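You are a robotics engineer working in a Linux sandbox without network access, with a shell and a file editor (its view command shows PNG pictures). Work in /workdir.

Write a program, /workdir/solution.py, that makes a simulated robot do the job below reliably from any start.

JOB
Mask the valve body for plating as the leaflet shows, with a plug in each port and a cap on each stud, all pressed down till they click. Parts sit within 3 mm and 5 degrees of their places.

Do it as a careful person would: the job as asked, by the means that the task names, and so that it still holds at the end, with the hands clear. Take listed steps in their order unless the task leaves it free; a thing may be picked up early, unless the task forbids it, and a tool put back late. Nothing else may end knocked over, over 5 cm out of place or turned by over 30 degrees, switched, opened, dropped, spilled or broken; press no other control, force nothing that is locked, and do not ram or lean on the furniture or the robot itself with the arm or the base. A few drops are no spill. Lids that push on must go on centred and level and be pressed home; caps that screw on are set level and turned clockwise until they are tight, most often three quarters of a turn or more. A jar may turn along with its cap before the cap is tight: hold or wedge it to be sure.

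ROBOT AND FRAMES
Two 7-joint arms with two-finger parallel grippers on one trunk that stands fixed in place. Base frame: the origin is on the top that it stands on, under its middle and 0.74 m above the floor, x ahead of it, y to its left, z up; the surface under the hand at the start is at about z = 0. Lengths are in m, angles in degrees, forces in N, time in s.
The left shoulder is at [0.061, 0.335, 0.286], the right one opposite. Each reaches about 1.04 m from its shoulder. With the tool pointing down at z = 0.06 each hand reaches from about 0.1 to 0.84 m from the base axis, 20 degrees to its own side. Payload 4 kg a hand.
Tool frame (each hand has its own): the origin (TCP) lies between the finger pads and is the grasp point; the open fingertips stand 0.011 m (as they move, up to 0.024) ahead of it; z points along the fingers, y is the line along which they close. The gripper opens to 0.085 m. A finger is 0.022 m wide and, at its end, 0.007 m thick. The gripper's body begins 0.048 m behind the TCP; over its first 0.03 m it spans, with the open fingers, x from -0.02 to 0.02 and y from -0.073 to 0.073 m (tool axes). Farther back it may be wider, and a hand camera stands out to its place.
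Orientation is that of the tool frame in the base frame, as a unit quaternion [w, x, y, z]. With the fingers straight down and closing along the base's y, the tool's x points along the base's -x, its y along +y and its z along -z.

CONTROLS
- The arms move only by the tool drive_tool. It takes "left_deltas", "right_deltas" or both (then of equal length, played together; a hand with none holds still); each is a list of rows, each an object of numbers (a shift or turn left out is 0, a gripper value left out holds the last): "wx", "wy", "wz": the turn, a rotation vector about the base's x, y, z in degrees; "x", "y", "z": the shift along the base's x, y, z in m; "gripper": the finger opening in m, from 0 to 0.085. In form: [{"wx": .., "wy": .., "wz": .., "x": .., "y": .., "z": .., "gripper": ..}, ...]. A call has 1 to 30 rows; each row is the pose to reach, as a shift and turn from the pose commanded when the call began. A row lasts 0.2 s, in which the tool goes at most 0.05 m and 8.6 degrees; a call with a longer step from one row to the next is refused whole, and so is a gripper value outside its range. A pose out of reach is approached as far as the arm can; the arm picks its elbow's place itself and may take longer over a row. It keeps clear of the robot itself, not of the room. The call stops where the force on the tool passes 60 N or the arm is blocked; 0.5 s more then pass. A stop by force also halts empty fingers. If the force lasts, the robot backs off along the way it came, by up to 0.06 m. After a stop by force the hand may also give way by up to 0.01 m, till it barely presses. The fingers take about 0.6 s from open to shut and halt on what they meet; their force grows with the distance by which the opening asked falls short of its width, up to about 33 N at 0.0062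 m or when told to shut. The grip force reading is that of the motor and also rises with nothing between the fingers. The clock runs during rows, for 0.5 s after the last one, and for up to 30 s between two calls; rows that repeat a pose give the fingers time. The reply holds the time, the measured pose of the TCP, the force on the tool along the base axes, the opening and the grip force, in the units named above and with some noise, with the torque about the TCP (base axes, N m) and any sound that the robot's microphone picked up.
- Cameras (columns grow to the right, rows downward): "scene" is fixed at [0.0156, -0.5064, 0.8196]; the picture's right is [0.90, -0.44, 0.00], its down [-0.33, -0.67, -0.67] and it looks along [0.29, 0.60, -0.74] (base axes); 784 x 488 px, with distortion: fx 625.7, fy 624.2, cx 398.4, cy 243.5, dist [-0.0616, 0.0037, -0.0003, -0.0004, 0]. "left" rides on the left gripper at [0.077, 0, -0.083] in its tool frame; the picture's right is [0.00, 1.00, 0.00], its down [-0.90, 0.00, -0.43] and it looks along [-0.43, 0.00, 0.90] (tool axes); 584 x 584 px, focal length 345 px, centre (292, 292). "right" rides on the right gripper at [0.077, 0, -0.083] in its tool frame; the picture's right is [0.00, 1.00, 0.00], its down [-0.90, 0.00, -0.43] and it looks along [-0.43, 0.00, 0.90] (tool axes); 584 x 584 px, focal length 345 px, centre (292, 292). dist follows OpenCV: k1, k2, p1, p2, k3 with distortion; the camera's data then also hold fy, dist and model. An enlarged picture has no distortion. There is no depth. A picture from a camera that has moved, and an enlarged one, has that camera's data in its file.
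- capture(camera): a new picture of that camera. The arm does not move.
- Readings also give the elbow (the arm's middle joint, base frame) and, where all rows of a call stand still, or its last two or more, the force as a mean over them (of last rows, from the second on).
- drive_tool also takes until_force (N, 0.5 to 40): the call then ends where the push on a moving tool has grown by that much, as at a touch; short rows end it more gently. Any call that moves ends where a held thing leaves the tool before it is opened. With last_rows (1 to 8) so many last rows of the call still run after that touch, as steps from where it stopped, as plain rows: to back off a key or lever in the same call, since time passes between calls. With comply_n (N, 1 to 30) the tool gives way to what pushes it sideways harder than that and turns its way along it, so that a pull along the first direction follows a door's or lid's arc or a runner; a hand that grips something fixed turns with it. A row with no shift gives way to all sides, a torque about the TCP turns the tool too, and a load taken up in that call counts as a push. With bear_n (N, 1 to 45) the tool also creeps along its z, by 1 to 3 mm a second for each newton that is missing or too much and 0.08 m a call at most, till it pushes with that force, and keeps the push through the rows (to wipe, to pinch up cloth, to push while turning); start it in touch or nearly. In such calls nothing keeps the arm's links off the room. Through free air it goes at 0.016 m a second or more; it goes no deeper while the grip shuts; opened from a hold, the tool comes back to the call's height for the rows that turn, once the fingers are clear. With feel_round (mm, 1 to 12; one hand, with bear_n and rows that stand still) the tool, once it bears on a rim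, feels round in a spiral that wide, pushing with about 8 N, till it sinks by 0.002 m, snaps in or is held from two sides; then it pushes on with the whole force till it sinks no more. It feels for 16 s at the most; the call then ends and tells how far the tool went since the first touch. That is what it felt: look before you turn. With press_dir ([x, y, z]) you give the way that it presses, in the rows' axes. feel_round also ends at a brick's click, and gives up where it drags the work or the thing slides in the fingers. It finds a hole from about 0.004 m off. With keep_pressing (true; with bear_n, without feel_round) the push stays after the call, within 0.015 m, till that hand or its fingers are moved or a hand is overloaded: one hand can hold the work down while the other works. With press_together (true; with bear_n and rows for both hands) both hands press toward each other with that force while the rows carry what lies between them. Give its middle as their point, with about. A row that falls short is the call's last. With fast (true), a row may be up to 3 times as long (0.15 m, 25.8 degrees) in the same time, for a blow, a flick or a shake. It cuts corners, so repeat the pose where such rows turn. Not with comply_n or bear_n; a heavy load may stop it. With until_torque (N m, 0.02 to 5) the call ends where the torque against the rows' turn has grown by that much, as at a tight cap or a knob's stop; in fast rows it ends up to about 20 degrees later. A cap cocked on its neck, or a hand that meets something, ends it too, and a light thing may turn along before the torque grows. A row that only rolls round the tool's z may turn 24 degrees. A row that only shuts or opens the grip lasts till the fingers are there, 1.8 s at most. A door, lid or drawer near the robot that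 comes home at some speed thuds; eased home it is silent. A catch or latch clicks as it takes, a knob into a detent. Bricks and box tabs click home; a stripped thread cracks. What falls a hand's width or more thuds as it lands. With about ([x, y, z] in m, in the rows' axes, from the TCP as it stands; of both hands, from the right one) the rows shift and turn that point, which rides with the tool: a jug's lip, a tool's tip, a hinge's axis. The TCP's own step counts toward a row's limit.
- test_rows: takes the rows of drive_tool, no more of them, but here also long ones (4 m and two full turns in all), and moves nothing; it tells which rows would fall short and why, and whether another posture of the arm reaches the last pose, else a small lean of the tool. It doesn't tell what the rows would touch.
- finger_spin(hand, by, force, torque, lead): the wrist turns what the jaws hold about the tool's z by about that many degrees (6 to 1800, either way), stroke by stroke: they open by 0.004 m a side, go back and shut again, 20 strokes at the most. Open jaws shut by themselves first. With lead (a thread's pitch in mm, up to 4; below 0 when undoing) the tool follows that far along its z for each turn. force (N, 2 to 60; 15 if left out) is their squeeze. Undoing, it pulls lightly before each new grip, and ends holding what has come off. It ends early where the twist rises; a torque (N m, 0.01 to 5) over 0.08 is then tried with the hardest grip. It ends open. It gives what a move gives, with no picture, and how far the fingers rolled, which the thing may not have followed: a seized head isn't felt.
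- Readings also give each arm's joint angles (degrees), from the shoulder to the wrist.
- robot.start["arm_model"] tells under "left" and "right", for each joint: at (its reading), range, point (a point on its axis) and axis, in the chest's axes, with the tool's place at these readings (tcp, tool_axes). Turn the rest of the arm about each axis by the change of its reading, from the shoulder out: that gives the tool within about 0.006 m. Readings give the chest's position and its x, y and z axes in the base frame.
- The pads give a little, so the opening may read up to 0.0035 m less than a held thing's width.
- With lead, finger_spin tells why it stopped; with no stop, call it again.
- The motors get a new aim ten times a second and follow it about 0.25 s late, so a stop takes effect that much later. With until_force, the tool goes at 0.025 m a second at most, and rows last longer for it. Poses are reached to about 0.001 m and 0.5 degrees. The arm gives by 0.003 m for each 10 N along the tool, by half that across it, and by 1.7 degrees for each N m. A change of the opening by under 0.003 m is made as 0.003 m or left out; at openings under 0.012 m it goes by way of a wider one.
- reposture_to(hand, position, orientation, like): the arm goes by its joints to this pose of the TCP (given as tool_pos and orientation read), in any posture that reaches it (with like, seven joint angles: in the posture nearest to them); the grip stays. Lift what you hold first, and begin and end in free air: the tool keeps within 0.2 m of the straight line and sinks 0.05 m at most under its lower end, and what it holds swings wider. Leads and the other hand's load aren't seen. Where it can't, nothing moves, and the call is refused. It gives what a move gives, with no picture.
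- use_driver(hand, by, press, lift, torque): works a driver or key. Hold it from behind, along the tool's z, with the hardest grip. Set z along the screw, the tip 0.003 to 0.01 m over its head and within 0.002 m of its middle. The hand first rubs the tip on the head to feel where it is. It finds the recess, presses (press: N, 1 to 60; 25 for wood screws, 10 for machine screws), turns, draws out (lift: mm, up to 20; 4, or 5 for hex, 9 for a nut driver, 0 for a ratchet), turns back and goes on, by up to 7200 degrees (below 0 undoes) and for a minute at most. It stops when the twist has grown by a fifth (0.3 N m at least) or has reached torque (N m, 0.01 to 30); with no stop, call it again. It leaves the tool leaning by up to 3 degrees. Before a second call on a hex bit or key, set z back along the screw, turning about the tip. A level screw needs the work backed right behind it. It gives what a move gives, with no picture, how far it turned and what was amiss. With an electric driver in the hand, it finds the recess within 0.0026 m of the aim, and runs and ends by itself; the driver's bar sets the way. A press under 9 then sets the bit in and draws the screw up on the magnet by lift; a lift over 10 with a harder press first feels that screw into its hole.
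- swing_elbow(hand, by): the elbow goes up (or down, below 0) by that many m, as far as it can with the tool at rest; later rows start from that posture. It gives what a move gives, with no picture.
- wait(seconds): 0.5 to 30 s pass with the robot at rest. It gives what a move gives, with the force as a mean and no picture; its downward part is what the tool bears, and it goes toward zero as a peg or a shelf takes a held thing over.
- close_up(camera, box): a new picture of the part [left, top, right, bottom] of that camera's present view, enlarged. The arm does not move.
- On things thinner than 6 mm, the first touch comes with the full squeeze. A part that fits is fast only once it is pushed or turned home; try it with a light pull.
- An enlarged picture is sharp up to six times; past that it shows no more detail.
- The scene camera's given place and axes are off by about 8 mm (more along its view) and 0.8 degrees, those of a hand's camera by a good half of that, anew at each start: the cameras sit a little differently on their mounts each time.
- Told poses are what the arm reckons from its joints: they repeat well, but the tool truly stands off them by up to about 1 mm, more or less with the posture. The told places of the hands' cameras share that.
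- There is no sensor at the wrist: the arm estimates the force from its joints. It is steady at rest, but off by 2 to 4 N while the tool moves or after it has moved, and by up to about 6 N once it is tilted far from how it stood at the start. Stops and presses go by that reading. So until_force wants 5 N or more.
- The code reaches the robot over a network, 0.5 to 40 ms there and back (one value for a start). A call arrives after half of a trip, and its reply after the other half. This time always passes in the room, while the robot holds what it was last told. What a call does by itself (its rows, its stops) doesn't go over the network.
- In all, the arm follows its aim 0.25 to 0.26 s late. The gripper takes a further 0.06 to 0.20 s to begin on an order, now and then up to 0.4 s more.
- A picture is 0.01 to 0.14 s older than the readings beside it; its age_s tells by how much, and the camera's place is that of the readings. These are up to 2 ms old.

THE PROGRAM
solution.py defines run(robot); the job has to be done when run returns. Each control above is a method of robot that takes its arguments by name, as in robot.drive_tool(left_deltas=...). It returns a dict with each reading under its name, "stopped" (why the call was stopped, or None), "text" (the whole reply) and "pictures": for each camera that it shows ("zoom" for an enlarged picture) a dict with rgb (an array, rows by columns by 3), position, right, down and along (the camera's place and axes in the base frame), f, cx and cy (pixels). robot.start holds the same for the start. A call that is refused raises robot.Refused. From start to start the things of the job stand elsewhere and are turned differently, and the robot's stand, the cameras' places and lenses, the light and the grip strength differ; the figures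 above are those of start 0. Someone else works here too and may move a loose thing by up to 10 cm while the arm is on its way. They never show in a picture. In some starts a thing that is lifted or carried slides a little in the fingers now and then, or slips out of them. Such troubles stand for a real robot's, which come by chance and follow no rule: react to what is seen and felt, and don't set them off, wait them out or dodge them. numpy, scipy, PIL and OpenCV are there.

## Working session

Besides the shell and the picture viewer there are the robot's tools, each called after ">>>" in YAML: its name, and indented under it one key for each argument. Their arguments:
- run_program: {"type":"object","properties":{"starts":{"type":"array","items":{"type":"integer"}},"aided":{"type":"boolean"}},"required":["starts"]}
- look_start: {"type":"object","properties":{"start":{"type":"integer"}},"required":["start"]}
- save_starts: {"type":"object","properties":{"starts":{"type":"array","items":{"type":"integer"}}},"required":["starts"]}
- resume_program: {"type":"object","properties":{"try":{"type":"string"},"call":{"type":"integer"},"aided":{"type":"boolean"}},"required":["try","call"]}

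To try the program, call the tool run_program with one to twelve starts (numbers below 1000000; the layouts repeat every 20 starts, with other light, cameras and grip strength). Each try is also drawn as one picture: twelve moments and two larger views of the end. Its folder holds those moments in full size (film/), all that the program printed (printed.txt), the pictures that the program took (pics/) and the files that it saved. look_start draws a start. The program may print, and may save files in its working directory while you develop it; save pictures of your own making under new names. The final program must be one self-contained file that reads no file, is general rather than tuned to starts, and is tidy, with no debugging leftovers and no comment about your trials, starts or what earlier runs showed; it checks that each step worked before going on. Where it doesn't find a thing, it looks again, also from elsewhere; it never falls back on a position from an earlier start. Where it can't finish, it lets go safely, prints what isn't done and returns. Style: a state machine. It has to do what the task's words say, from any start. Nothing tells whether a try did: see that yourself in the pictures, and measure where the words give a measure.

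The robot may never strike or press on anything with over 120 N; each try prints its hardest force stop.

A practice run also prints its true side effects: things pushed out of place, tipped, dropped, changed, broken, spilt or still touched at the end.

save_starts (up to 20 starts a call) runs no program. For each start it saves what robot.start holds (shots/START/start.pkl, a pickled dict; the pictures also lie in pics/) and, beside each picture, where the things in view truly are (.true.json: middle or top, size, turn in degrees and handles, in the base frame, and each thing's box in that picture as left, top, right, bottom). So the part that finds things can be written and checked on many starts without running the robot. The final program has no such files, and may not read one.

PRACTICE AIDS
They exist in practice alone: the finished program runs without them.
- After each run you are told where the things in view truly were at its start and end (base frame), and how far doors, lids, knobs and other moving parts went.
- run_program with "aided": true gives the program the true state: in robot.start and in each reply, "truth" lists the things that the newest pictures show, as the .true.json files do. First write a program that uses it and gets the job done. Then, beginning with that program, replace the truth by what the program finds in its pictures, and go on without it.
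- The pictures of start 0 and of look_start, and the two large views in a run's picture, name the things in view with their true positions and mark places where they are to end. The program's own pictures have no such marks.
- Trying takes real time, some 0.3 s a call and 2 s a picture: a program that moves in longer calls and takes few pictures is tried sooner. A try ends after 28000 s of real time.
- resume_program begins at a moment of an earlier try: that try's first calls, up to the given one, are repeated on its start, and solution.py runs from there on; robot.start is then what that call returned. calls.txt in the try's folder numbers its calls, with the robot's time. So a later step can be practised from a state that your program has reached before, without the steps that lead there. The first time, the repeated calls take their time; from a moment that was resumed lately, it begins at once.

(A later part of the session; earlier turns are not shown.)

>>> run_program:
  starts: [112,113,114,115,116,117,118,119,133,137,138,129]

```text
start 112: the program ran to its end; ended at 793 s after 438 calls; force stops 0; side effects: none; picture: runs/021_start112/film.png
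truly, at the start (base frame, m): valve body middle [0.19, -0.083, 0.032], turned -2.0 degrees; large masking plug middle [0.358, -0.178, 0.01], turned 21.0 degrees; large masking plug middle [0.009, 0.101, 0.01], turned -39.0 degrees; small masking plug middle [0.301, -0.048, 0.008], turned 128.0 degrees; small masking plug middle [0.301, -0.003, 0.009], turned -115.0 degrees; masking cap middle [0.333, -0.107, 0.009], turned 80.0 degrees; masking cap middle [0.299, -0.156, 0.009], turned 12.0 degrees; masking cap middle [0.113, -0.208, 0.009], turned -121.0 degrees; masking leaflet middle [0.531, -0.08, 0.133], turned -98.0 degrees; red plug middle [0.32, -0.453, 0.007], turned 90.0 degrees; plug holder middle [0.245, 0.1, 0.011], turned -90.0 degrees; thumb nut middle [0.317, 0.306, 0.026], turned -90.0 degrees; orange plug middle [0.24, -0.483, 0.007], turned 90.0 degrees; cap board middle [0.23, -0.22, 0.012], turned -90.0 degrees; thumb nut middle [0.255, 0.306, 0.026], turned -90.0 degrees; rod cap middle [0.317, 0.362, 0.028], turned -90.0 degrees
truly, at the end (base frame, m): valve body middle [0.19, -0.083, 0.032], turned -2.0 degrees; large masking plug middle [0.209, -0.063, 0.049], turned 125.0 degrees; large masking plug middle [0.171, -0.104, 0.049], turned -4.0 degrees; small masking plug middle [0.137, -0.06, 0.049], turned 39.0 degrees; small masking plug middle [0.207, -0.105, 0.049], turned 36.0 degrees; masking cap middle [0.136, -0.102, 0.056], turned -70.0 degrees; masking cap middle [0.243, -0.106, 0.056], turned -59.0 degrees; masking cap middle [0.245, -0.064, 0.056], turned -129.0 degrees; cap board middle [0.23, -0.22, 0.012], turned -90.0 degrees; plug holder middle [0.245, 0.1, 0.011], turned -90.0 degrees; masking leaflet middle [0.531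, -0.08, 0.133], turned -98.0 degrees; orange plug middle [0.24, -0.483, 0.007], turned 90.0 degrees; black plug middle [0.16, -0.433, 0.007], turned 90.0 degrees; red plug middle [0.32, -0.453, 0.007], turned 90.0 degrees
PICK: the right hand didn't get hold of the cap
The valve body is masked.

start 113: the program ran to its end; ended at 751 s after 432 calls; force stops 0; side effects: none; picture: runs/021_start113/film.png
truly, at the start (base frame, m): valve body middle [0.159, -0.003, 0.032], turned 151.0 degrees; large masking plug middle [0.286, 0.057, 0.01], turned -59.0 degrees; large masking plug middle [0.349, -0.035, 0.01], turned 126.0 degrees; small masking plug middle [0.136, 0.252, 0.009], turned -179.0 degrees; small masking plug middle [0.245, 0.246, 0.009], turned -92.0 degrees; masking cap middle [0.132, -0.153, 0.009], turned 132.0 degrees; masking cap middle [0.303, -0.043, 0.009], turned -46.0 degrees; masking cap middle [0.353, -0.179, 0.009], turned 61.0 degrees; masking leaflet middle [0.51, -0.065, 0.133], turned -83.0 degrees; thumb nut middle [0.317, 0.356, 0.026], turned -90.0 degrees; plug holder middle [0.245, 0.15, 0.011], turned -90.0 degrees; cap board middle [0.23, -0.17, 0.012], turned -90.0 degrees; thumb nut middle [0.255, 0.356, 0.026], turned -90.0 degrees; rod cap middle [0.317, 0.412, 0.028], turned -90.0 degrees; red plug middle [0.32, -0.403, 0.007], turned 90.0 degrees; thumb nut middle [0.193, 0.356, 0.026], turned -90.0 degrees
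truly, at the end (base frame, m): valve body middle [0.159, -0.003, 0.032], turned 151.0 degrees; large masking plug middle [0.133, -0.013, 0.049], turned 99.0 degrees; large masking plug middle [0.185, 0.007, 0.049], turned 118.0 degrees; small masking plug middle [0.196, -0.047, 0.049], turned 70.0 degrees; small masking plug middle [0.154, 0.024, 0.049], turned -146.0 degrees; masking cap middle [0.102, 0.005, 0.056], turned 86.0 degrees; masking cap middle [0.217, -0.011, 0.056], turned -98.0 degrees; masking cap middle [0.122, 0.041, 0.056], turned -133.0 degrees; plug holder middle [0.245, 0.15, 0.011], turned -90.0 degrees; cap board middle [0.23, -0.17, 0.012], turned -90.0 degrees; orange plug middle [0.24, -0.433, 0.007], turned 90.0 degrees; thumb nut middle [0.193, 0.356, 0.026], turned -90.0 degrees; black plug middle [0.16, -0.383, 0.007], turned 90.0 degrees; red plug middle [0.32, -0.403, 0.007], turned 90.0 degrees; masking leaflet middle [0.51, -0.065, 0.133], turned -83.0 degrees
The valve body is masked.

start 114: the program ran to its end; ended at 910 s after 505 calls; force stops 0; side effects: none; picture: runs/021_start114/film.png
truly, at the start (base frame, m): valve body middle [0.326, -0.023, 0.032], turned -20.0 degrees; large masking plug middle [0.335, 0.144, 0.01], turned -145.0 degrees; small masking plug middle [0.418, -0.173, 0.009], turned -40.0 degrees; small masking plug middle [0.273, 0.179, 0.008], turned -86.0 degrees; masking cap middle [0.17, -0.188, 0.009], turned -20.0 degrees; masking cap middle [0.367, -0.27, 0.009], turned -4.0 degrees; masking cap middle [0.19, -0.074, 0.009], turned 150.0 degrees; plug holder middle [0.295, 0.1, 0.011], turned -90.0 degrees; thumb nut middle [0.367, 0.306, 0.026], turned -90.0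 degrees; masking leaflet middle [0.579, -0.107, 0.133], turned -95.0 degrees; thumb nut middle [0.305, 0.306, 0.026], turned -90.0 degrees; rod cap middle [0.367, 0.362, 0.028], turned -90.0 degrees; contact disc middle [0.305, 0.362, 0.022], turned -90.0 degrees; parts board middle [0.305, 0.39, 0.013], turned -90.0 degrees; cap board middle [0.28, -0.22, 0.012], turned -90.0 degrees; contact rod middle [0.367, 0.474, 0.074], turned -90.0 degrees
truly, at the end (base frame, m): valve body middle [0.326, -0.023, 0.032], turned -20.0 degrees; large masking plug middle [0.302, -0.036, 0.049], turned 156.0 degrees; large masking plug middle [0.35, -0.009, 0.049], turned 122.0 degrees; small masking plug middle [0.283, 0.016, 0.049], turned -122.0 degrees; small masking plug middle [0.336, -0.049, 0.049], turned 35.0 degrees; masking cap middle [0.384, -0.022, 0.056], turned -101.0 degrees; masking cap middle [0.37, -0.061, 0.056], turned 55.0 degrees; masking cap middle [0.268, -0.024, 0.056], turned 96.0 degrees; masking leaflet middle [0.579, -0.107, 0.133], turned -95.0 degrees; plug holder middle [0.295, 0.1, 0.011], turned -90.0 degrees; cap board middle [0.28, -0.22, 0.012], turned -90.0 degrees; orange plug middle [0.29, -0.483, 0.007], turned 90.0 degrees; black plug middle [0.21, -0.433, 0.007], turned 90.0 degrees; red plug middle [0.37, -0.453, 0.007], turned 90.0 degrees; thumb nut middle [0.367, 0.306, 0.026], turned -90.0 degrees
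PUT_DOWN: the left hand was stopped: stopped (left hand): the held thing left the tool; the commanded pose is now the measured one
The valve body is masked.

start 115: the program ran to its end; ended at 717 s after 399 calls; force stops 0; side effects: none; picture: runs/021_start115/film.png
truly, at the start (base frame, m): valve body middle [0.204, -0.072, 0.032], turned 110.0 degrees; large masking plug middle [0.345, -0.09, 0.01], turned -146.0 degrees; large masking plug middle [0.407, -0.185, 0.01], turned -105.0 degrees; small masking plug middle [0.327, -0.145, 0.008], turned 149.0 degrees; small masking plug middle [0.296, 0.187, 0.008], turned -65.0 degrees; masking cap middle [0.15, -0.219, 0.009], turned 115.0 degrees; masking cap middle [0.348, 0.01, 0.009], turned 30.0 degrees; masking cap middle [0.387, 0.045, 0.009], turned -163.0 degrees; thumb nut middle [0.367, 0.306, 0.026], turned -90.0 degrees; plug holder middle [0.295, 0.1, 0.011], turned -90.0 degrees; thumb nut middle [0.305, 0.306, 0.026], turned -90.0 degrees; rod cap middle [0.367, 0.362, 0.028], turned -90.0 degrees; masking leaflet middle [0.577, -0.038, 0.133], turned -81.0 degrees; thumb nut middle [0.243, 0.306, 0.026], turned -90.0 degrees; contact disc middle [0.305, 0.362, 0.022], turned -90.0 degrees; bearing bush middle [0.367, 0.418, 0.017], turned -90.0 degrees
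truly, at the end (base frame, m): valve body middle [0.204, -0.072, 0.032], turned 110.0 degrees; large masking plug middle [0.178, -0.062, 0.049], turned -108.0 degrees; large masking plug middle [0.23, -0.081, 0.049], turned 99.0 degrees; small masking plug middle [0.203, -0.13, 0.049], turned 7.0 degrees; small masking plug middle [0.218, -0.048, 0.049], turned -6.0 degrees; masking cap middle [0.243, -0.115, 0.056], turned -126.0 degrees; masking cap middle [0.166, -0.029, 0.056], turned -138.0 degrees; masking cap middle [0.205, -0.014, 0.056], turned -3.0 degrees; plug holder middle [0.295, 0.1, 0.011], turned -90.0 degrees; barrel gear wheel middle [0.29, 0.64, 0.065], turned -90.0 degrees; cap board middle [0.28, -0.22, 0.012], turned -90.0 degrees; contact rod middle [0.367, 0.474, 0.074], turned -90.0 degrees; spacer middle [0.243, 0.418, 0.026], turned -90.0 degrees; masking leaflet middle [0.577, -0.038, 0.133], turned -81.0 degrees; spacer middle [0.243, 0.362, 0.026], turned -90.0 degrees; thumb nut middle [0.305, 0.306, 0.026], turned -90.0 degrees
The valve body is masked.

start 116: the program ran to its end; ended at 788 s after 460 calls; force stops 0; side effects: none; picture: runs/021_start116/film.png
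truly, at the start (base frame, m): valve body middle [0.273, 0.01, 0.032], turned -88.0 degrees; large masking plug middle [0.146, -0.116, 0.01], turned 170.0 degrees; large masking plug middle [0.209, 0.313, 0.01], turned -153.0 degrees; small masking plug middle [0.356, 0.026, 0.009], turned -55.0 degrees; small masking plug middle [0.13, 0.171, 0.008], turned -115.0 degrees; masking cap middle [0.251, -0.166, 0.009], turned 38.0 degrees; masking cap middle [0.377, -0.087, 0.009], turned 156.0 degrees; masking cap middle [0.147, 0.092, 0.009], turned -39.0 degrees; masking leaflet middle [0.549, 0.008, 0.133], turned -81.0 degrees; contact rod middle [0.367, 0.574, 0.074], turned -90.0 degrees; rod cap middle [0.367, 0.462, 0.028], turned -90.0 degrees; thumb nut middle [0.367, 0.406, 0.026], turned -90.0 degrees; bearing bush middle [0.367, 0.518, 0.017], turned -90.0 degrees; contact disc middle [0.305, 0.462, 0.022], turned -90.0 degrees; thumb nut middle [0.305, 0.406, 0.026], turned -90.0 degrees; contact disc middle [0.305, 0.518, 0.022], turned -90.0 degrees
truly, at the end (base frame, m): valve body middle [0.274, 0.01, 0.032], turned -88.0 degrees; large masking plug middle [0.295, -0.008, 0.049], turned 56.0 degrees; large masking plug middle [0.252, 0.027, 0.049], turned -99.0 degrees; small masking plug middle [0.253, -0.009, 0.049], turned -117.0 degrees; small masking plug middle [0.293, 0.064, 0.049], turned 168.0 degrees; masking cap middle [0.254, -0.045, 0.056], turned -140.0 degrees; masking cap middle [0.251, 0.063, 0.056], turned -143.0 degrees; masking cap middle [0.296, -0.044, 0.056], turned -153.0 degrees; cap board middle [0.28, -0.12, 0.012], turned -90.0 degrees; spacer middle [0.243, 0.574, 0.026], turned -90.0 degrees; contact rod middle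 [0.367, 0.574, 0.074], turned -90.0 degrees; spacer middle [0.243, 0.518, 0.026], turned -90.0 degrees; contact disc middle [0.305, 0.574, 0.022], turned -90.0 degrees; barrel gear wheel middle [0.29, 0.74, 0.065], turned -90.0 degrees; masking leaflet middle [0.549, 0.008, 0.133], turned -81.0 degrees; contact disc middle [0.305, 0.518, 0.022], turned -90.0 degrees
PICK: the left hand didn't get hold of the small plug
The valve body is masked.

start 117: the program ran to its end; ended at 1065 s after 598 calls; force stops 0; side effects: none; picture: runs/021_start117/film.png
truly, at the start (base frame, m): valve body middle [0.229, -0.295, 0.032], turned -180.0 degrees; large masking plug middle [0.227, 0.273, 0.01], turned -124.0 degrees; large masking plug middle [0.125, 0.004, 0.01], turned -122.0 degrees; small masking plug middle [0.18, 0.078, 0.008], turned -40.0 degrees; small masking plug middle [0.209, 0.014, 0.008], turned -4.0 degrees; masking cap middle [0.276, 0.039, 0.009], turned -31.0 degrees; masking cap middle [0.342, -0.212, 0.009], turned 165.0 degrees; masking cap middle [0.2, -0.024, 0.009], turned 24.0 degrees; masking leaflet middle [0.518, 0.056, 0.133], turned -100.0 degrees; red plug middle [0.32, -0.403, 0.007], turned 90.0 degrees; orange plug middle [0.24, -0.433, 0.007], turned 90.0 degrees; plug holder middle [0.245, 0.15, 0.011], turned -90.0 degrees
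truly, at the end (base frame, m): valve body middle [0.229, -0.295, 0.032], turned -180.0 degrees; large masking plug middle [0.247, -0.274, 0.049], turned 172.0 degrees; large masking plug middle [0.211, -0.316, 0.049], turned -62.0 degrees; small masking plug middle [0.211, -0.274, 0.049], turned -116.0 degrees; small masking plug middle [0.283, -0.316, 0.049], turned 79.0 degrees; masking cap middle [0.175, -0.316, 0.056], turned -48.0 degrees; masking cap middle [0.283, -0.274, 0.056], turned 123.0 degrees; masking cap middle [0.175, -0.274, 0.056], turned -75.0 degrees; black plug middle [0.16, -0.383, 0.007], turned 90.0 degrees; cap board middle [0.23, -0.17, 0.012], turned -90.0 degrees; orange plug middle [0.24, -0.433, 0.007], turned 90.0 degrees; red plug middle [0.32, -0.403, 0.007], turned 90.0 degrees
HAND_OVER: the large plug can't be made out in the fingers
ALIGN: the left hand didn't get through: out of reach
PUT_DOWN: the left hand was stopped: stopped (left hand): the held thing left the tool; the commanded pose is now the measured one
PICK: the right hand didn't get hold of the cap
The valve body is masked.

start 118: the program ran to its end; ended at 869 s after 507 calls; force stops 0; side effects: none; picture: runs/021_start118/film.png
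truly, at the start (base frame, m): valve body middle [0.321, 0.077, 0.032], turned -177.0 degrees; large masking plug middle [0.207, 0.161, 0.01], turned -155.0 degrees; large masking plug middle [0.336, -0.083, 0.01], turned 24.0 degrees; small masking plug middle [0.166, 0.017, 0.009], turned 61.0 degrees; small masking plug middle [0.099, 0.015, 0.008], turned 145.0 degrees; masking cap middle [0.319, -0.007, 0.009], turned 54.0 degrees; masking cap middle [0.202, -0.076, 0.009], turned 111.0 degrees; masking cap middle [0.134, -0.086, 0.023], turned 126.0 degrees; masking leaflet middle [0.566, 0.068, 0.133], turned -92.0 degrees; plug holder middle [0.295, 0.2, 0.011], turned -90.0 degrees; thumb nut middle [0.367, 0.406, 0.026], turned -90.0 degrees; red plug middle [0.37, -0.353, 0.007], turned 90.0 degrees; thumb nut middle [0.305, 0.406, 0.026], turned -90.0 degrees; orange plug middle [0.29, -0.383, 0.007], turned 90.0 degrees; rod cap middle [0.367, 0.462, 0.028], turned -90.0 degrees; thumb nut middle [0.243, 0.406, 0.026], turned -90.0 degrees
truly, at the end (base frame, m): valve body middle [0.321, 0.077, 0.032], turned -176.0 degrees; large masking plug middle [0.304, 0.055, 0.049], turned -62.0 degrees; large masking plug middle [0.338, 0.099, 0.049], turned 161.0 degrees; small masking plug middle [0.376, 0.059, 0.049], turned -128.0 degrees; small masking plug middle [0.302, 0.097, 0.049], turned -159.0 degrees; masking cap middle [0.374, 0.101, 0.056], turned -7.0 degrees; masking cap middle [0.268, 0.053, 0.056], turned 29.0 degrees; masking cap middle [0.266, 0.095, 0.056], turned 17.0 degrees; plug holder middle [0.295, 0.2, 0.011], turned -90.0 degrees; masking leaflet middle [0.566, 0.068, 0.133], turned -92.0 degrees; cap board middle [0.146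, -0.106, 0.012], turned -99.0 degrees; thumb nut middle [0.243, 0.406, 0.026], turned -90.0 degrees; thumb nut middle [0.305, 0.406, 0.026], turned -90.0 degrees; thumb nut middle [0.367, 0.406, 0.026], turned -90.0 degrees; orange plug middle [0.29, -0.383, 0.007], turned 90.0 degrees; black plug middle [0.21, -0.333, 0.007], turned 90.0 degrees
The valve body is masked.

start 119: the program ran to its end; ended at 919 s after 518 calls; force stops 0; side effects: none; picture: runs/021_start119/film.png
truly, at the start (base frame, m): valve body middle [0.335, -0.151, 0.032], turned -96.0 degrees; large masking plug middle [0.09, 0.05, 0.01], turned -69.0 degrees; large masking plug middle [0.156, -0.214, 0.01], turned 100.0 degrees; small masking plug middle [0.324, 0.136, 0.008], turned 36.0 degrees; small masking plug middle [0.388, 0.018, 0.008], turned 91.0 degrees; masking cap middle [0.168, -0.078, 0.009], turned 27.0 degrees; masking cap middle [0.228, -0.289, 0.023], turned 141.0 degrees; masking cap middle [0.194, -0.021, 0.009], turned -112.0 degrees; masking leaflet middle [0.551, -0.106, 0.133], turned -85.0 degrees; red plug middle [0.37, -0.503, 0.007], turned 90.0 degrees; orange plug middle [0.29, -0.533, 0.007], turned 90.0 degrees; black plug middle [0.21, -0.483, 0.007], turned 90.0 degrees; plug holder middle [0.295, 0.05, 0.011], turned -90.0 degrees; cap board middle [0.292, -0.306, 0.012], turned -115.0 degrees; thumb nut middle [0.367, 0.256, 0.026], turned -90.0 degrees
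truly, at the end (base frame, m): valve body middle [0.335, -0.151, 0.032], turned -96.0 degrees; large masking plug middle [0.316, -0.13, 0.049], turned -94.0 degrees; large masking plug middle [0.354, -0.171, 0.049], turned -158.0 degrees; small masking plug middle [0.313, -0.166, 0.049], turned 147.0 degrees; small masking plug middle [0.362, -0.099, 0.049], turned 136.0 degrees; masking cap middle [0.309, -0.202, 0.056], turned -124.0 degrees; masking cap middle [0.32, -0.095, 0.056], turned -107.0 degrees; masking cap middle [0.35, -0.206, 0.056], turned -180.0 degrees; cap board middle [0.292, -0.306, 0.012], turned -114.0 degrees; masking leaflet middle [0.551, -0.106, 0.133], turned -85.0 degrees; orange plug middle [0.29, -0.533, 0.007], turned 90.0 degrees; black plug middle [0.21, -0.483, 0.007], turned 90.0 degrees; plug holder middle [0.295, 0.05, 0.011], turned -90.0 degrees; red plug middle [0.37, -0.503, 0.007], turned 90.0 degrees
PICK: the right hand didn't get hold of the cap
HAND_OVER: the left hand was stopped: stopped (left hand): the held thing left the tool; the commanded pose is now the measured one
The valve body is masked.

start 133: the program ran to its end; ended at 992 s after 541 calls; force stops 0; side effects: none; picture: runs/021_start133/film.png
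truly, at the start (base frame, m): valve body middle [0.159, -0.003, 0.032], turned 151.0 degrees; large masking plug middle [0.286, 0.057, 0.01], turned -59.0 degrees; large masking plug middle [0.349, -0.036, 0.01], turned 126.0 degrees; small masking plug middle [0.136, 0.252, 0.009], turned -179.0 degrees; small masking plug middle [0.245, 0.246, 0.009], turned -92.0 degrees; masking cap middle [0.132, -0.153, 0.009], turned 132.0 degrees; masking cap middle [0.303, -0.043, 0.009], turned -46.0 degrees; masking cap middle [0.352, -0.18, 0.009], turned 61.0 degrees; masking leaflet middle [0.51, -0.065, 0.133], turned -83.0 degrees; thumb nut middle [0.317, 0.356, 0.026], turned -90.0 degrees; rod cap middle [0.317, 0.412, 0.028], turned -90.0 degrees; contact rod middle [0.317, 0.524, 0.074], turned -90.0 degrees; bearing bush middle [0.317, 0.468, 0.017], turned -90.0 degrees; thumb nut middle [0.255, 0.356, 0.026], turned -90.0 degrees; contact disc middle [0.255, 0.412, 0.022], turned -90.0 degrees; contact disc middle [0.255, 0.468, 0.022], turned -90.0 degrees
truly, at the end (base frame, m): valve body middle [0.159, -0.003, 0.032], turned 151.0 degrees; large masking plug middle [0.133, -0.013, 0.049], turned -171.0 degrees; large masking plug middle [0.185, 0.007, 0.049], turned -63.0 degrees; small masking plug middle [0.197, -0.047, 0.049], turned 59.0 degrees; small masking plug middle [0.154, 0.024, 0.049], turned -146.0 degrees; masking cap middle [0.217, -0.011, 0.056], turned -99.0 degrees; masking cap middle [0.102, 0.005, 0.056], turned -105.0 degrees; masking cap middle [0.122, 0.041, 0.056], turned -179.0 degrees; plug holder middle [0.245, 0.15, 0.011], turned -90.0 degrees; cap board middle [0.23, -0.17, 0.012], turned -90.0 degrees; orange plug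 middle [0.24, -0.433, 0.007], turned 90.0 degrees; thumb nut middle [0.193, 0.356, 0.026], turned -90.0 degrees; black plug middle [0.16, -0.383, 0.007], turned 90.0 degrees; red plug middle [0.32, -0.403, 0.007], turned 90.0 degrees; thumb nut middle [0.255, 0.356, 0.026], turned -90.0 degrees; masking leaflet middle [0.51, -0.065, 0.133], turned -83.0 degrees
ALIGN: the right hand was stopped: stopped (right hand): the held thing left the tool; the commanded pose is now the measured one
PUT_DOWN: the right hand was stopped: stopped (right hand): the held thing left the tool; the commanded pose is now the measured one
PICK: the right hand didn't get hold of the cap
The valve body is masked.

start 137: the program ran to its end; ended at 1298 s after 697 calls; force stops 0; side effects: none; picture: runs/021_start137/film.png
truly, at the start (base frame, m): valve body middle [0.229, -0.295, 0.032], turned -180.0 degrees; large masking plug middle [0.227, 0.273, 0.01], turned -124.0 degrees; large masking plug middle [0.125, 0.004, 0.01], turned -122.0 degrees; small masking plug middle [0.209, 0.014, 0.008], turned -4.0 degrees; masking cap middle [0.276, 0.039, 0.009], turned -31.0 degrees; masking cap middle [0.342, -0.212, 0.009], turned 165.0 degrees; masking cap middle [0.2, -0.024, 0.009], turned 24.0 degrees; masking leaflet middle [0.518, 0.056, 0.133], turned -100.0 degrees; red plug middle [0.32, -0.403, 0.007], turned 90.0 degrees; orange plug middle [0.24, -0.433, 0.007], turned 90.0 degrees; black plug middle [0.16, -0.383, 0.007], turned 90.0 degrees; cap board middle [0.23, -0.17, 0.012], turned -90.0 degrees
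truly, at the end (base frame, m): valve body middle [0.229, -0.295, 0.032], turned -180.0 degrees; large masking plug middle [0.247, -0.274, 0.049], turned 155.0 degrees; large masking plug middle [0.211, -0.316, 0.049], turned -71.0 degrees; small masking plug middle [0.211, -0.274, 0.049], turned -116.0 degrees; small masking plug middle [0.283, -0.316, 0.049], turned 77.0 degrees; masking cap middle [0.27, 0.0, 0.008], turned 77.0 degrees; masking cap middle [0.283, -0.274, 0.056], turned 125.0 degrees; masking cap middle [0.175, -0.316, 0.056], turned -29.0 degrees; masking leaflet middle [0.518, 0.056, 0.133], turned -100.0 degrees; plug holder middle [0.245, 0.15, 0.011], turned -90.0 degrees; cap board middle [0.23, -0.17, 0.012], turned -90.0 degrees; orange plug middle [0.24, -0.433, 0.007], turned 90.0 degrees; black plug middle [0.16, -0.383, 0.007], turned 90.0 degrees; red plug middle [0.32, -0.403, 0.007], turned 90.0 degrees; thumb nut middle [0.255, 0.356, 0.026], turned -90.0 degrees; thumb nut middle [0.317, 0.356, 0.026], turned -90.0 degrees
HAND_OVER: the large plug can't be made out in the fingers
PICK: the right hand didn't get hold of the cap
PICK: the cap isn't where it was
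Not done: cap.

start 138: the program ran to its end; ended at 963 s after 533 calls; force stops 0; side effects: none; picture: runs/021_start138/film.png
truly, at the start (base frame, m): valve body middle [0.321, 0.077, 0.032], turned -176.0 degrees; large masking plug middle [0.207, 0.161, 0.01], turned -155.0 degrees; large masking plug middle [0.336, -0.083, 0.01], turned 24.0 degrees; small masking plug middle [0.166, 0.017, 0.009], turned 61.0 degrees; small masking plug middle [0.099, 0.015, 0.008], turned 145.0 degrees; masking cap middle [0.319, -0.007, 0.009], turned 54.0 degrees; masking cap middle [0.202, -0.076, 0.009], turned 111.0 degrees; masking cap middle [0.134, -0.086, 0.023], turned 126.0 degrees; masking leaflet middle [0.566, 0.069, 0.133], turned -92.0 degrees; red plug middle [0.37, -0.353, 0.007], turned 90.0 degrees; thumb nut middle [0.367, 0.406, 0.026], turned -90.0 degrees; plug holder middle [0.295, 0.2, 0.011], turned -90.0 degrees; thumb nut middle [0.305, 0.406, 0.026], turned -90.0 degrees; rod cap middle [0.367, 0.462, 0.028], turned -90.0 degrees; orange plug middle [0.29, -0.383, 0.007], turned 90.0 degrees; contact disc middle [0.305, 0.462, 0.022], turned -90.0 degrees
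truly, at the end (base frame, m): valve body middle [0.321, 0.077, 0.032], turned -176.0 degrees; large masking plug middle [0.304, 0.055, 0.049], turned -47.0 degrees; large masking plug middle [0.338, 0.099, 0.049], turned -72.0 degrees; small masking plug middle [0.376, 0.059, 0.049], turned 54.0 degrees; small masking plug middle [0.302, 0.097, 0.049], turned 21.0 degrees; masking cap middle [0.373, 0.101, 0.056], turned 112.0 degrees; masking cap middle [0.268, 0.053, 0.056], turned -80.0 degrees; masking cap middle [0.266, 0.095, 0.056], turned -95.0 degrees; plug holder middle [0.295, 0.2, 0.011], turned -90.0 degrees; masking leaflet middle [0.566, 0.069, 0.133], turned -92.0 degrees; cap board middle [0.146, -0.106, 0.012], turned -99.0 degrees; thumb nut middle [0.243, 0.406, 0.026], turned -90.0 degrees; thumb nut middle [0.305, 0.406, 0.026], turned -90.0 degrees; thumb nut middle [0.367, 0.406, 0.026], turned -90.0 degrees; orange plug middle [0.29, -0.383, 0.007], turned 90.0 degrees; black plug middle [0.21, -0.333, 0.007], turned 90.0 degrees
HAND_OVER: the right hand was stopped: stopped (right hand): the held thing left the tool; the commanded pose is now the measured one
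The valve body is masked.

start 129: the program ran to its end; ended at 958 s after 494 calls; force stops 0; side effects: none; picture: runs/021_start129/film.png
truly, at the start (base frame, m): valve body middle [0.239, 0.07, 0.032], turned -2.0 degrees; large masking plug middle [0.345, -0.052, 0.01], turned -140.0 degrees; large masking plug middle [0.024, 0.116, 0.01], turned -72.0 degrees; small masking plug middle [0.118, 0.021, 0.009], turned -95.0 degrees; small masking plug middle [0.324, 0.16, 0.008], turned 133.0 degrees; masking cap middle [0.181, -0.174, 0.009], turned 66.0 degrees; masking cap middle [0.276, -0.166, 0.009], turned 142.0 degrees; masking cap middle [0.093, 0.135, 0.009], turned 81.0 degrees; masking leaflet middle [0.508, 0.052, 0.133], turned -90.0 degrees; thumb nut middle [0.317, 0.406, 0.026], turned -90.0 degrees; rod cap middle [0.317, 0.462, 0.028], turned -90.0 degrees; thumb nut middle [0.255, 0.406, 0.026], turned -90.0 degrees; plug holder middle [0.258, 0.235, 0.011], turned -120.0 degrees; contact disc middle [0.255, 0.462, 0.022], turned -90.0 degrees; bearing bush middle [0.317, 0.518, 0.017], turned -90.0 degrees; contact rod middle [0.317, 0.574, 0.074], turned -90.0 degrees
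truly, at the end (base frame, m): valve body middle [0.239, 0.07, 0.032], turned -2.0 degrees; large masking plug middle [0.258, 0.09, 0.049], turned -58.0 degrees; large masking plug middle [0.22, 0.049, 0.049], turned -6.0 degrees; small masking plug middle [0.186, 0.093, 0.049], turned -110.0 degrees; small masking plug middle [0.256, 0.048, 0.049], turned -118.0 degrees; masking cap middle [0.292, 0.047, 0.056], turned -145.0 degrees; masking cap middle [0.294, 0.089, 0.056], turned 162.0 degrees; masking cap middle [0.184, 0.051, 0.056], turned -78.0 degrees; masking leaflet middle [0.508, 0.052, 0.133], turned -90.0 degrees; contact rod middle [0.317, 0.574, 0.074], turned -90.0 degrees; cap board middle [0.23, -0.12, 0.012], turned -90.0 degrees; plug holder middle [0.258, 0.235, 0.011], turned -120.0 degrees; contact disc middle [0.255, 0.518, 0.022], turned -90.0 degrees; spacer middle [0.193, 0.462, 0.026], turned -90.0 degrees; bearing bush middle [0.317, 0.518, 0.017], turned -90.0 degrees; parts board middle [0.255, 0.49, 0.013], turned -90.0 degrees
PICK: the left hand didn't get hold of the cap
The valve body is masked.
```

```bash
cd /workdir; md5sum solution.py dev/final_020.py; ls runs | tail -30; ls runs/021_start137; cat runs/021_start137/printed.txt; wc -l runs/021_start137/calls.txt
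```

```text
755b8e7c9ce9ffb9188b5bbdd8e05bcf  solution.py
755b8e7c9ce9ffb9188b5bbdd8e05bcf  dev/final_020.py
019_start78
019_start79
019_start93
019_start95
019_start96
019_start97
020_start100
020_start101
020_start102
020_start103
020_start104
020_start105
020_start106
020_start107
020_start108
020_start109
020_start110
020_start111
021_start112
021_start113
021_start114
021_start115
021_start116
021_start117
021_start118
021_start119
021_start129
021_start133
021_start137
021_start138
calls.txt
film
film.png
pics
printed.txt
solution.py
HAND_OVER: the large plug can't be made out in the fingers
PICK: the right hand didn't get hold of the cap
PICK: the cap isn't where it was
Not done: cap.
697 runs/021_start137/calls.txt
```

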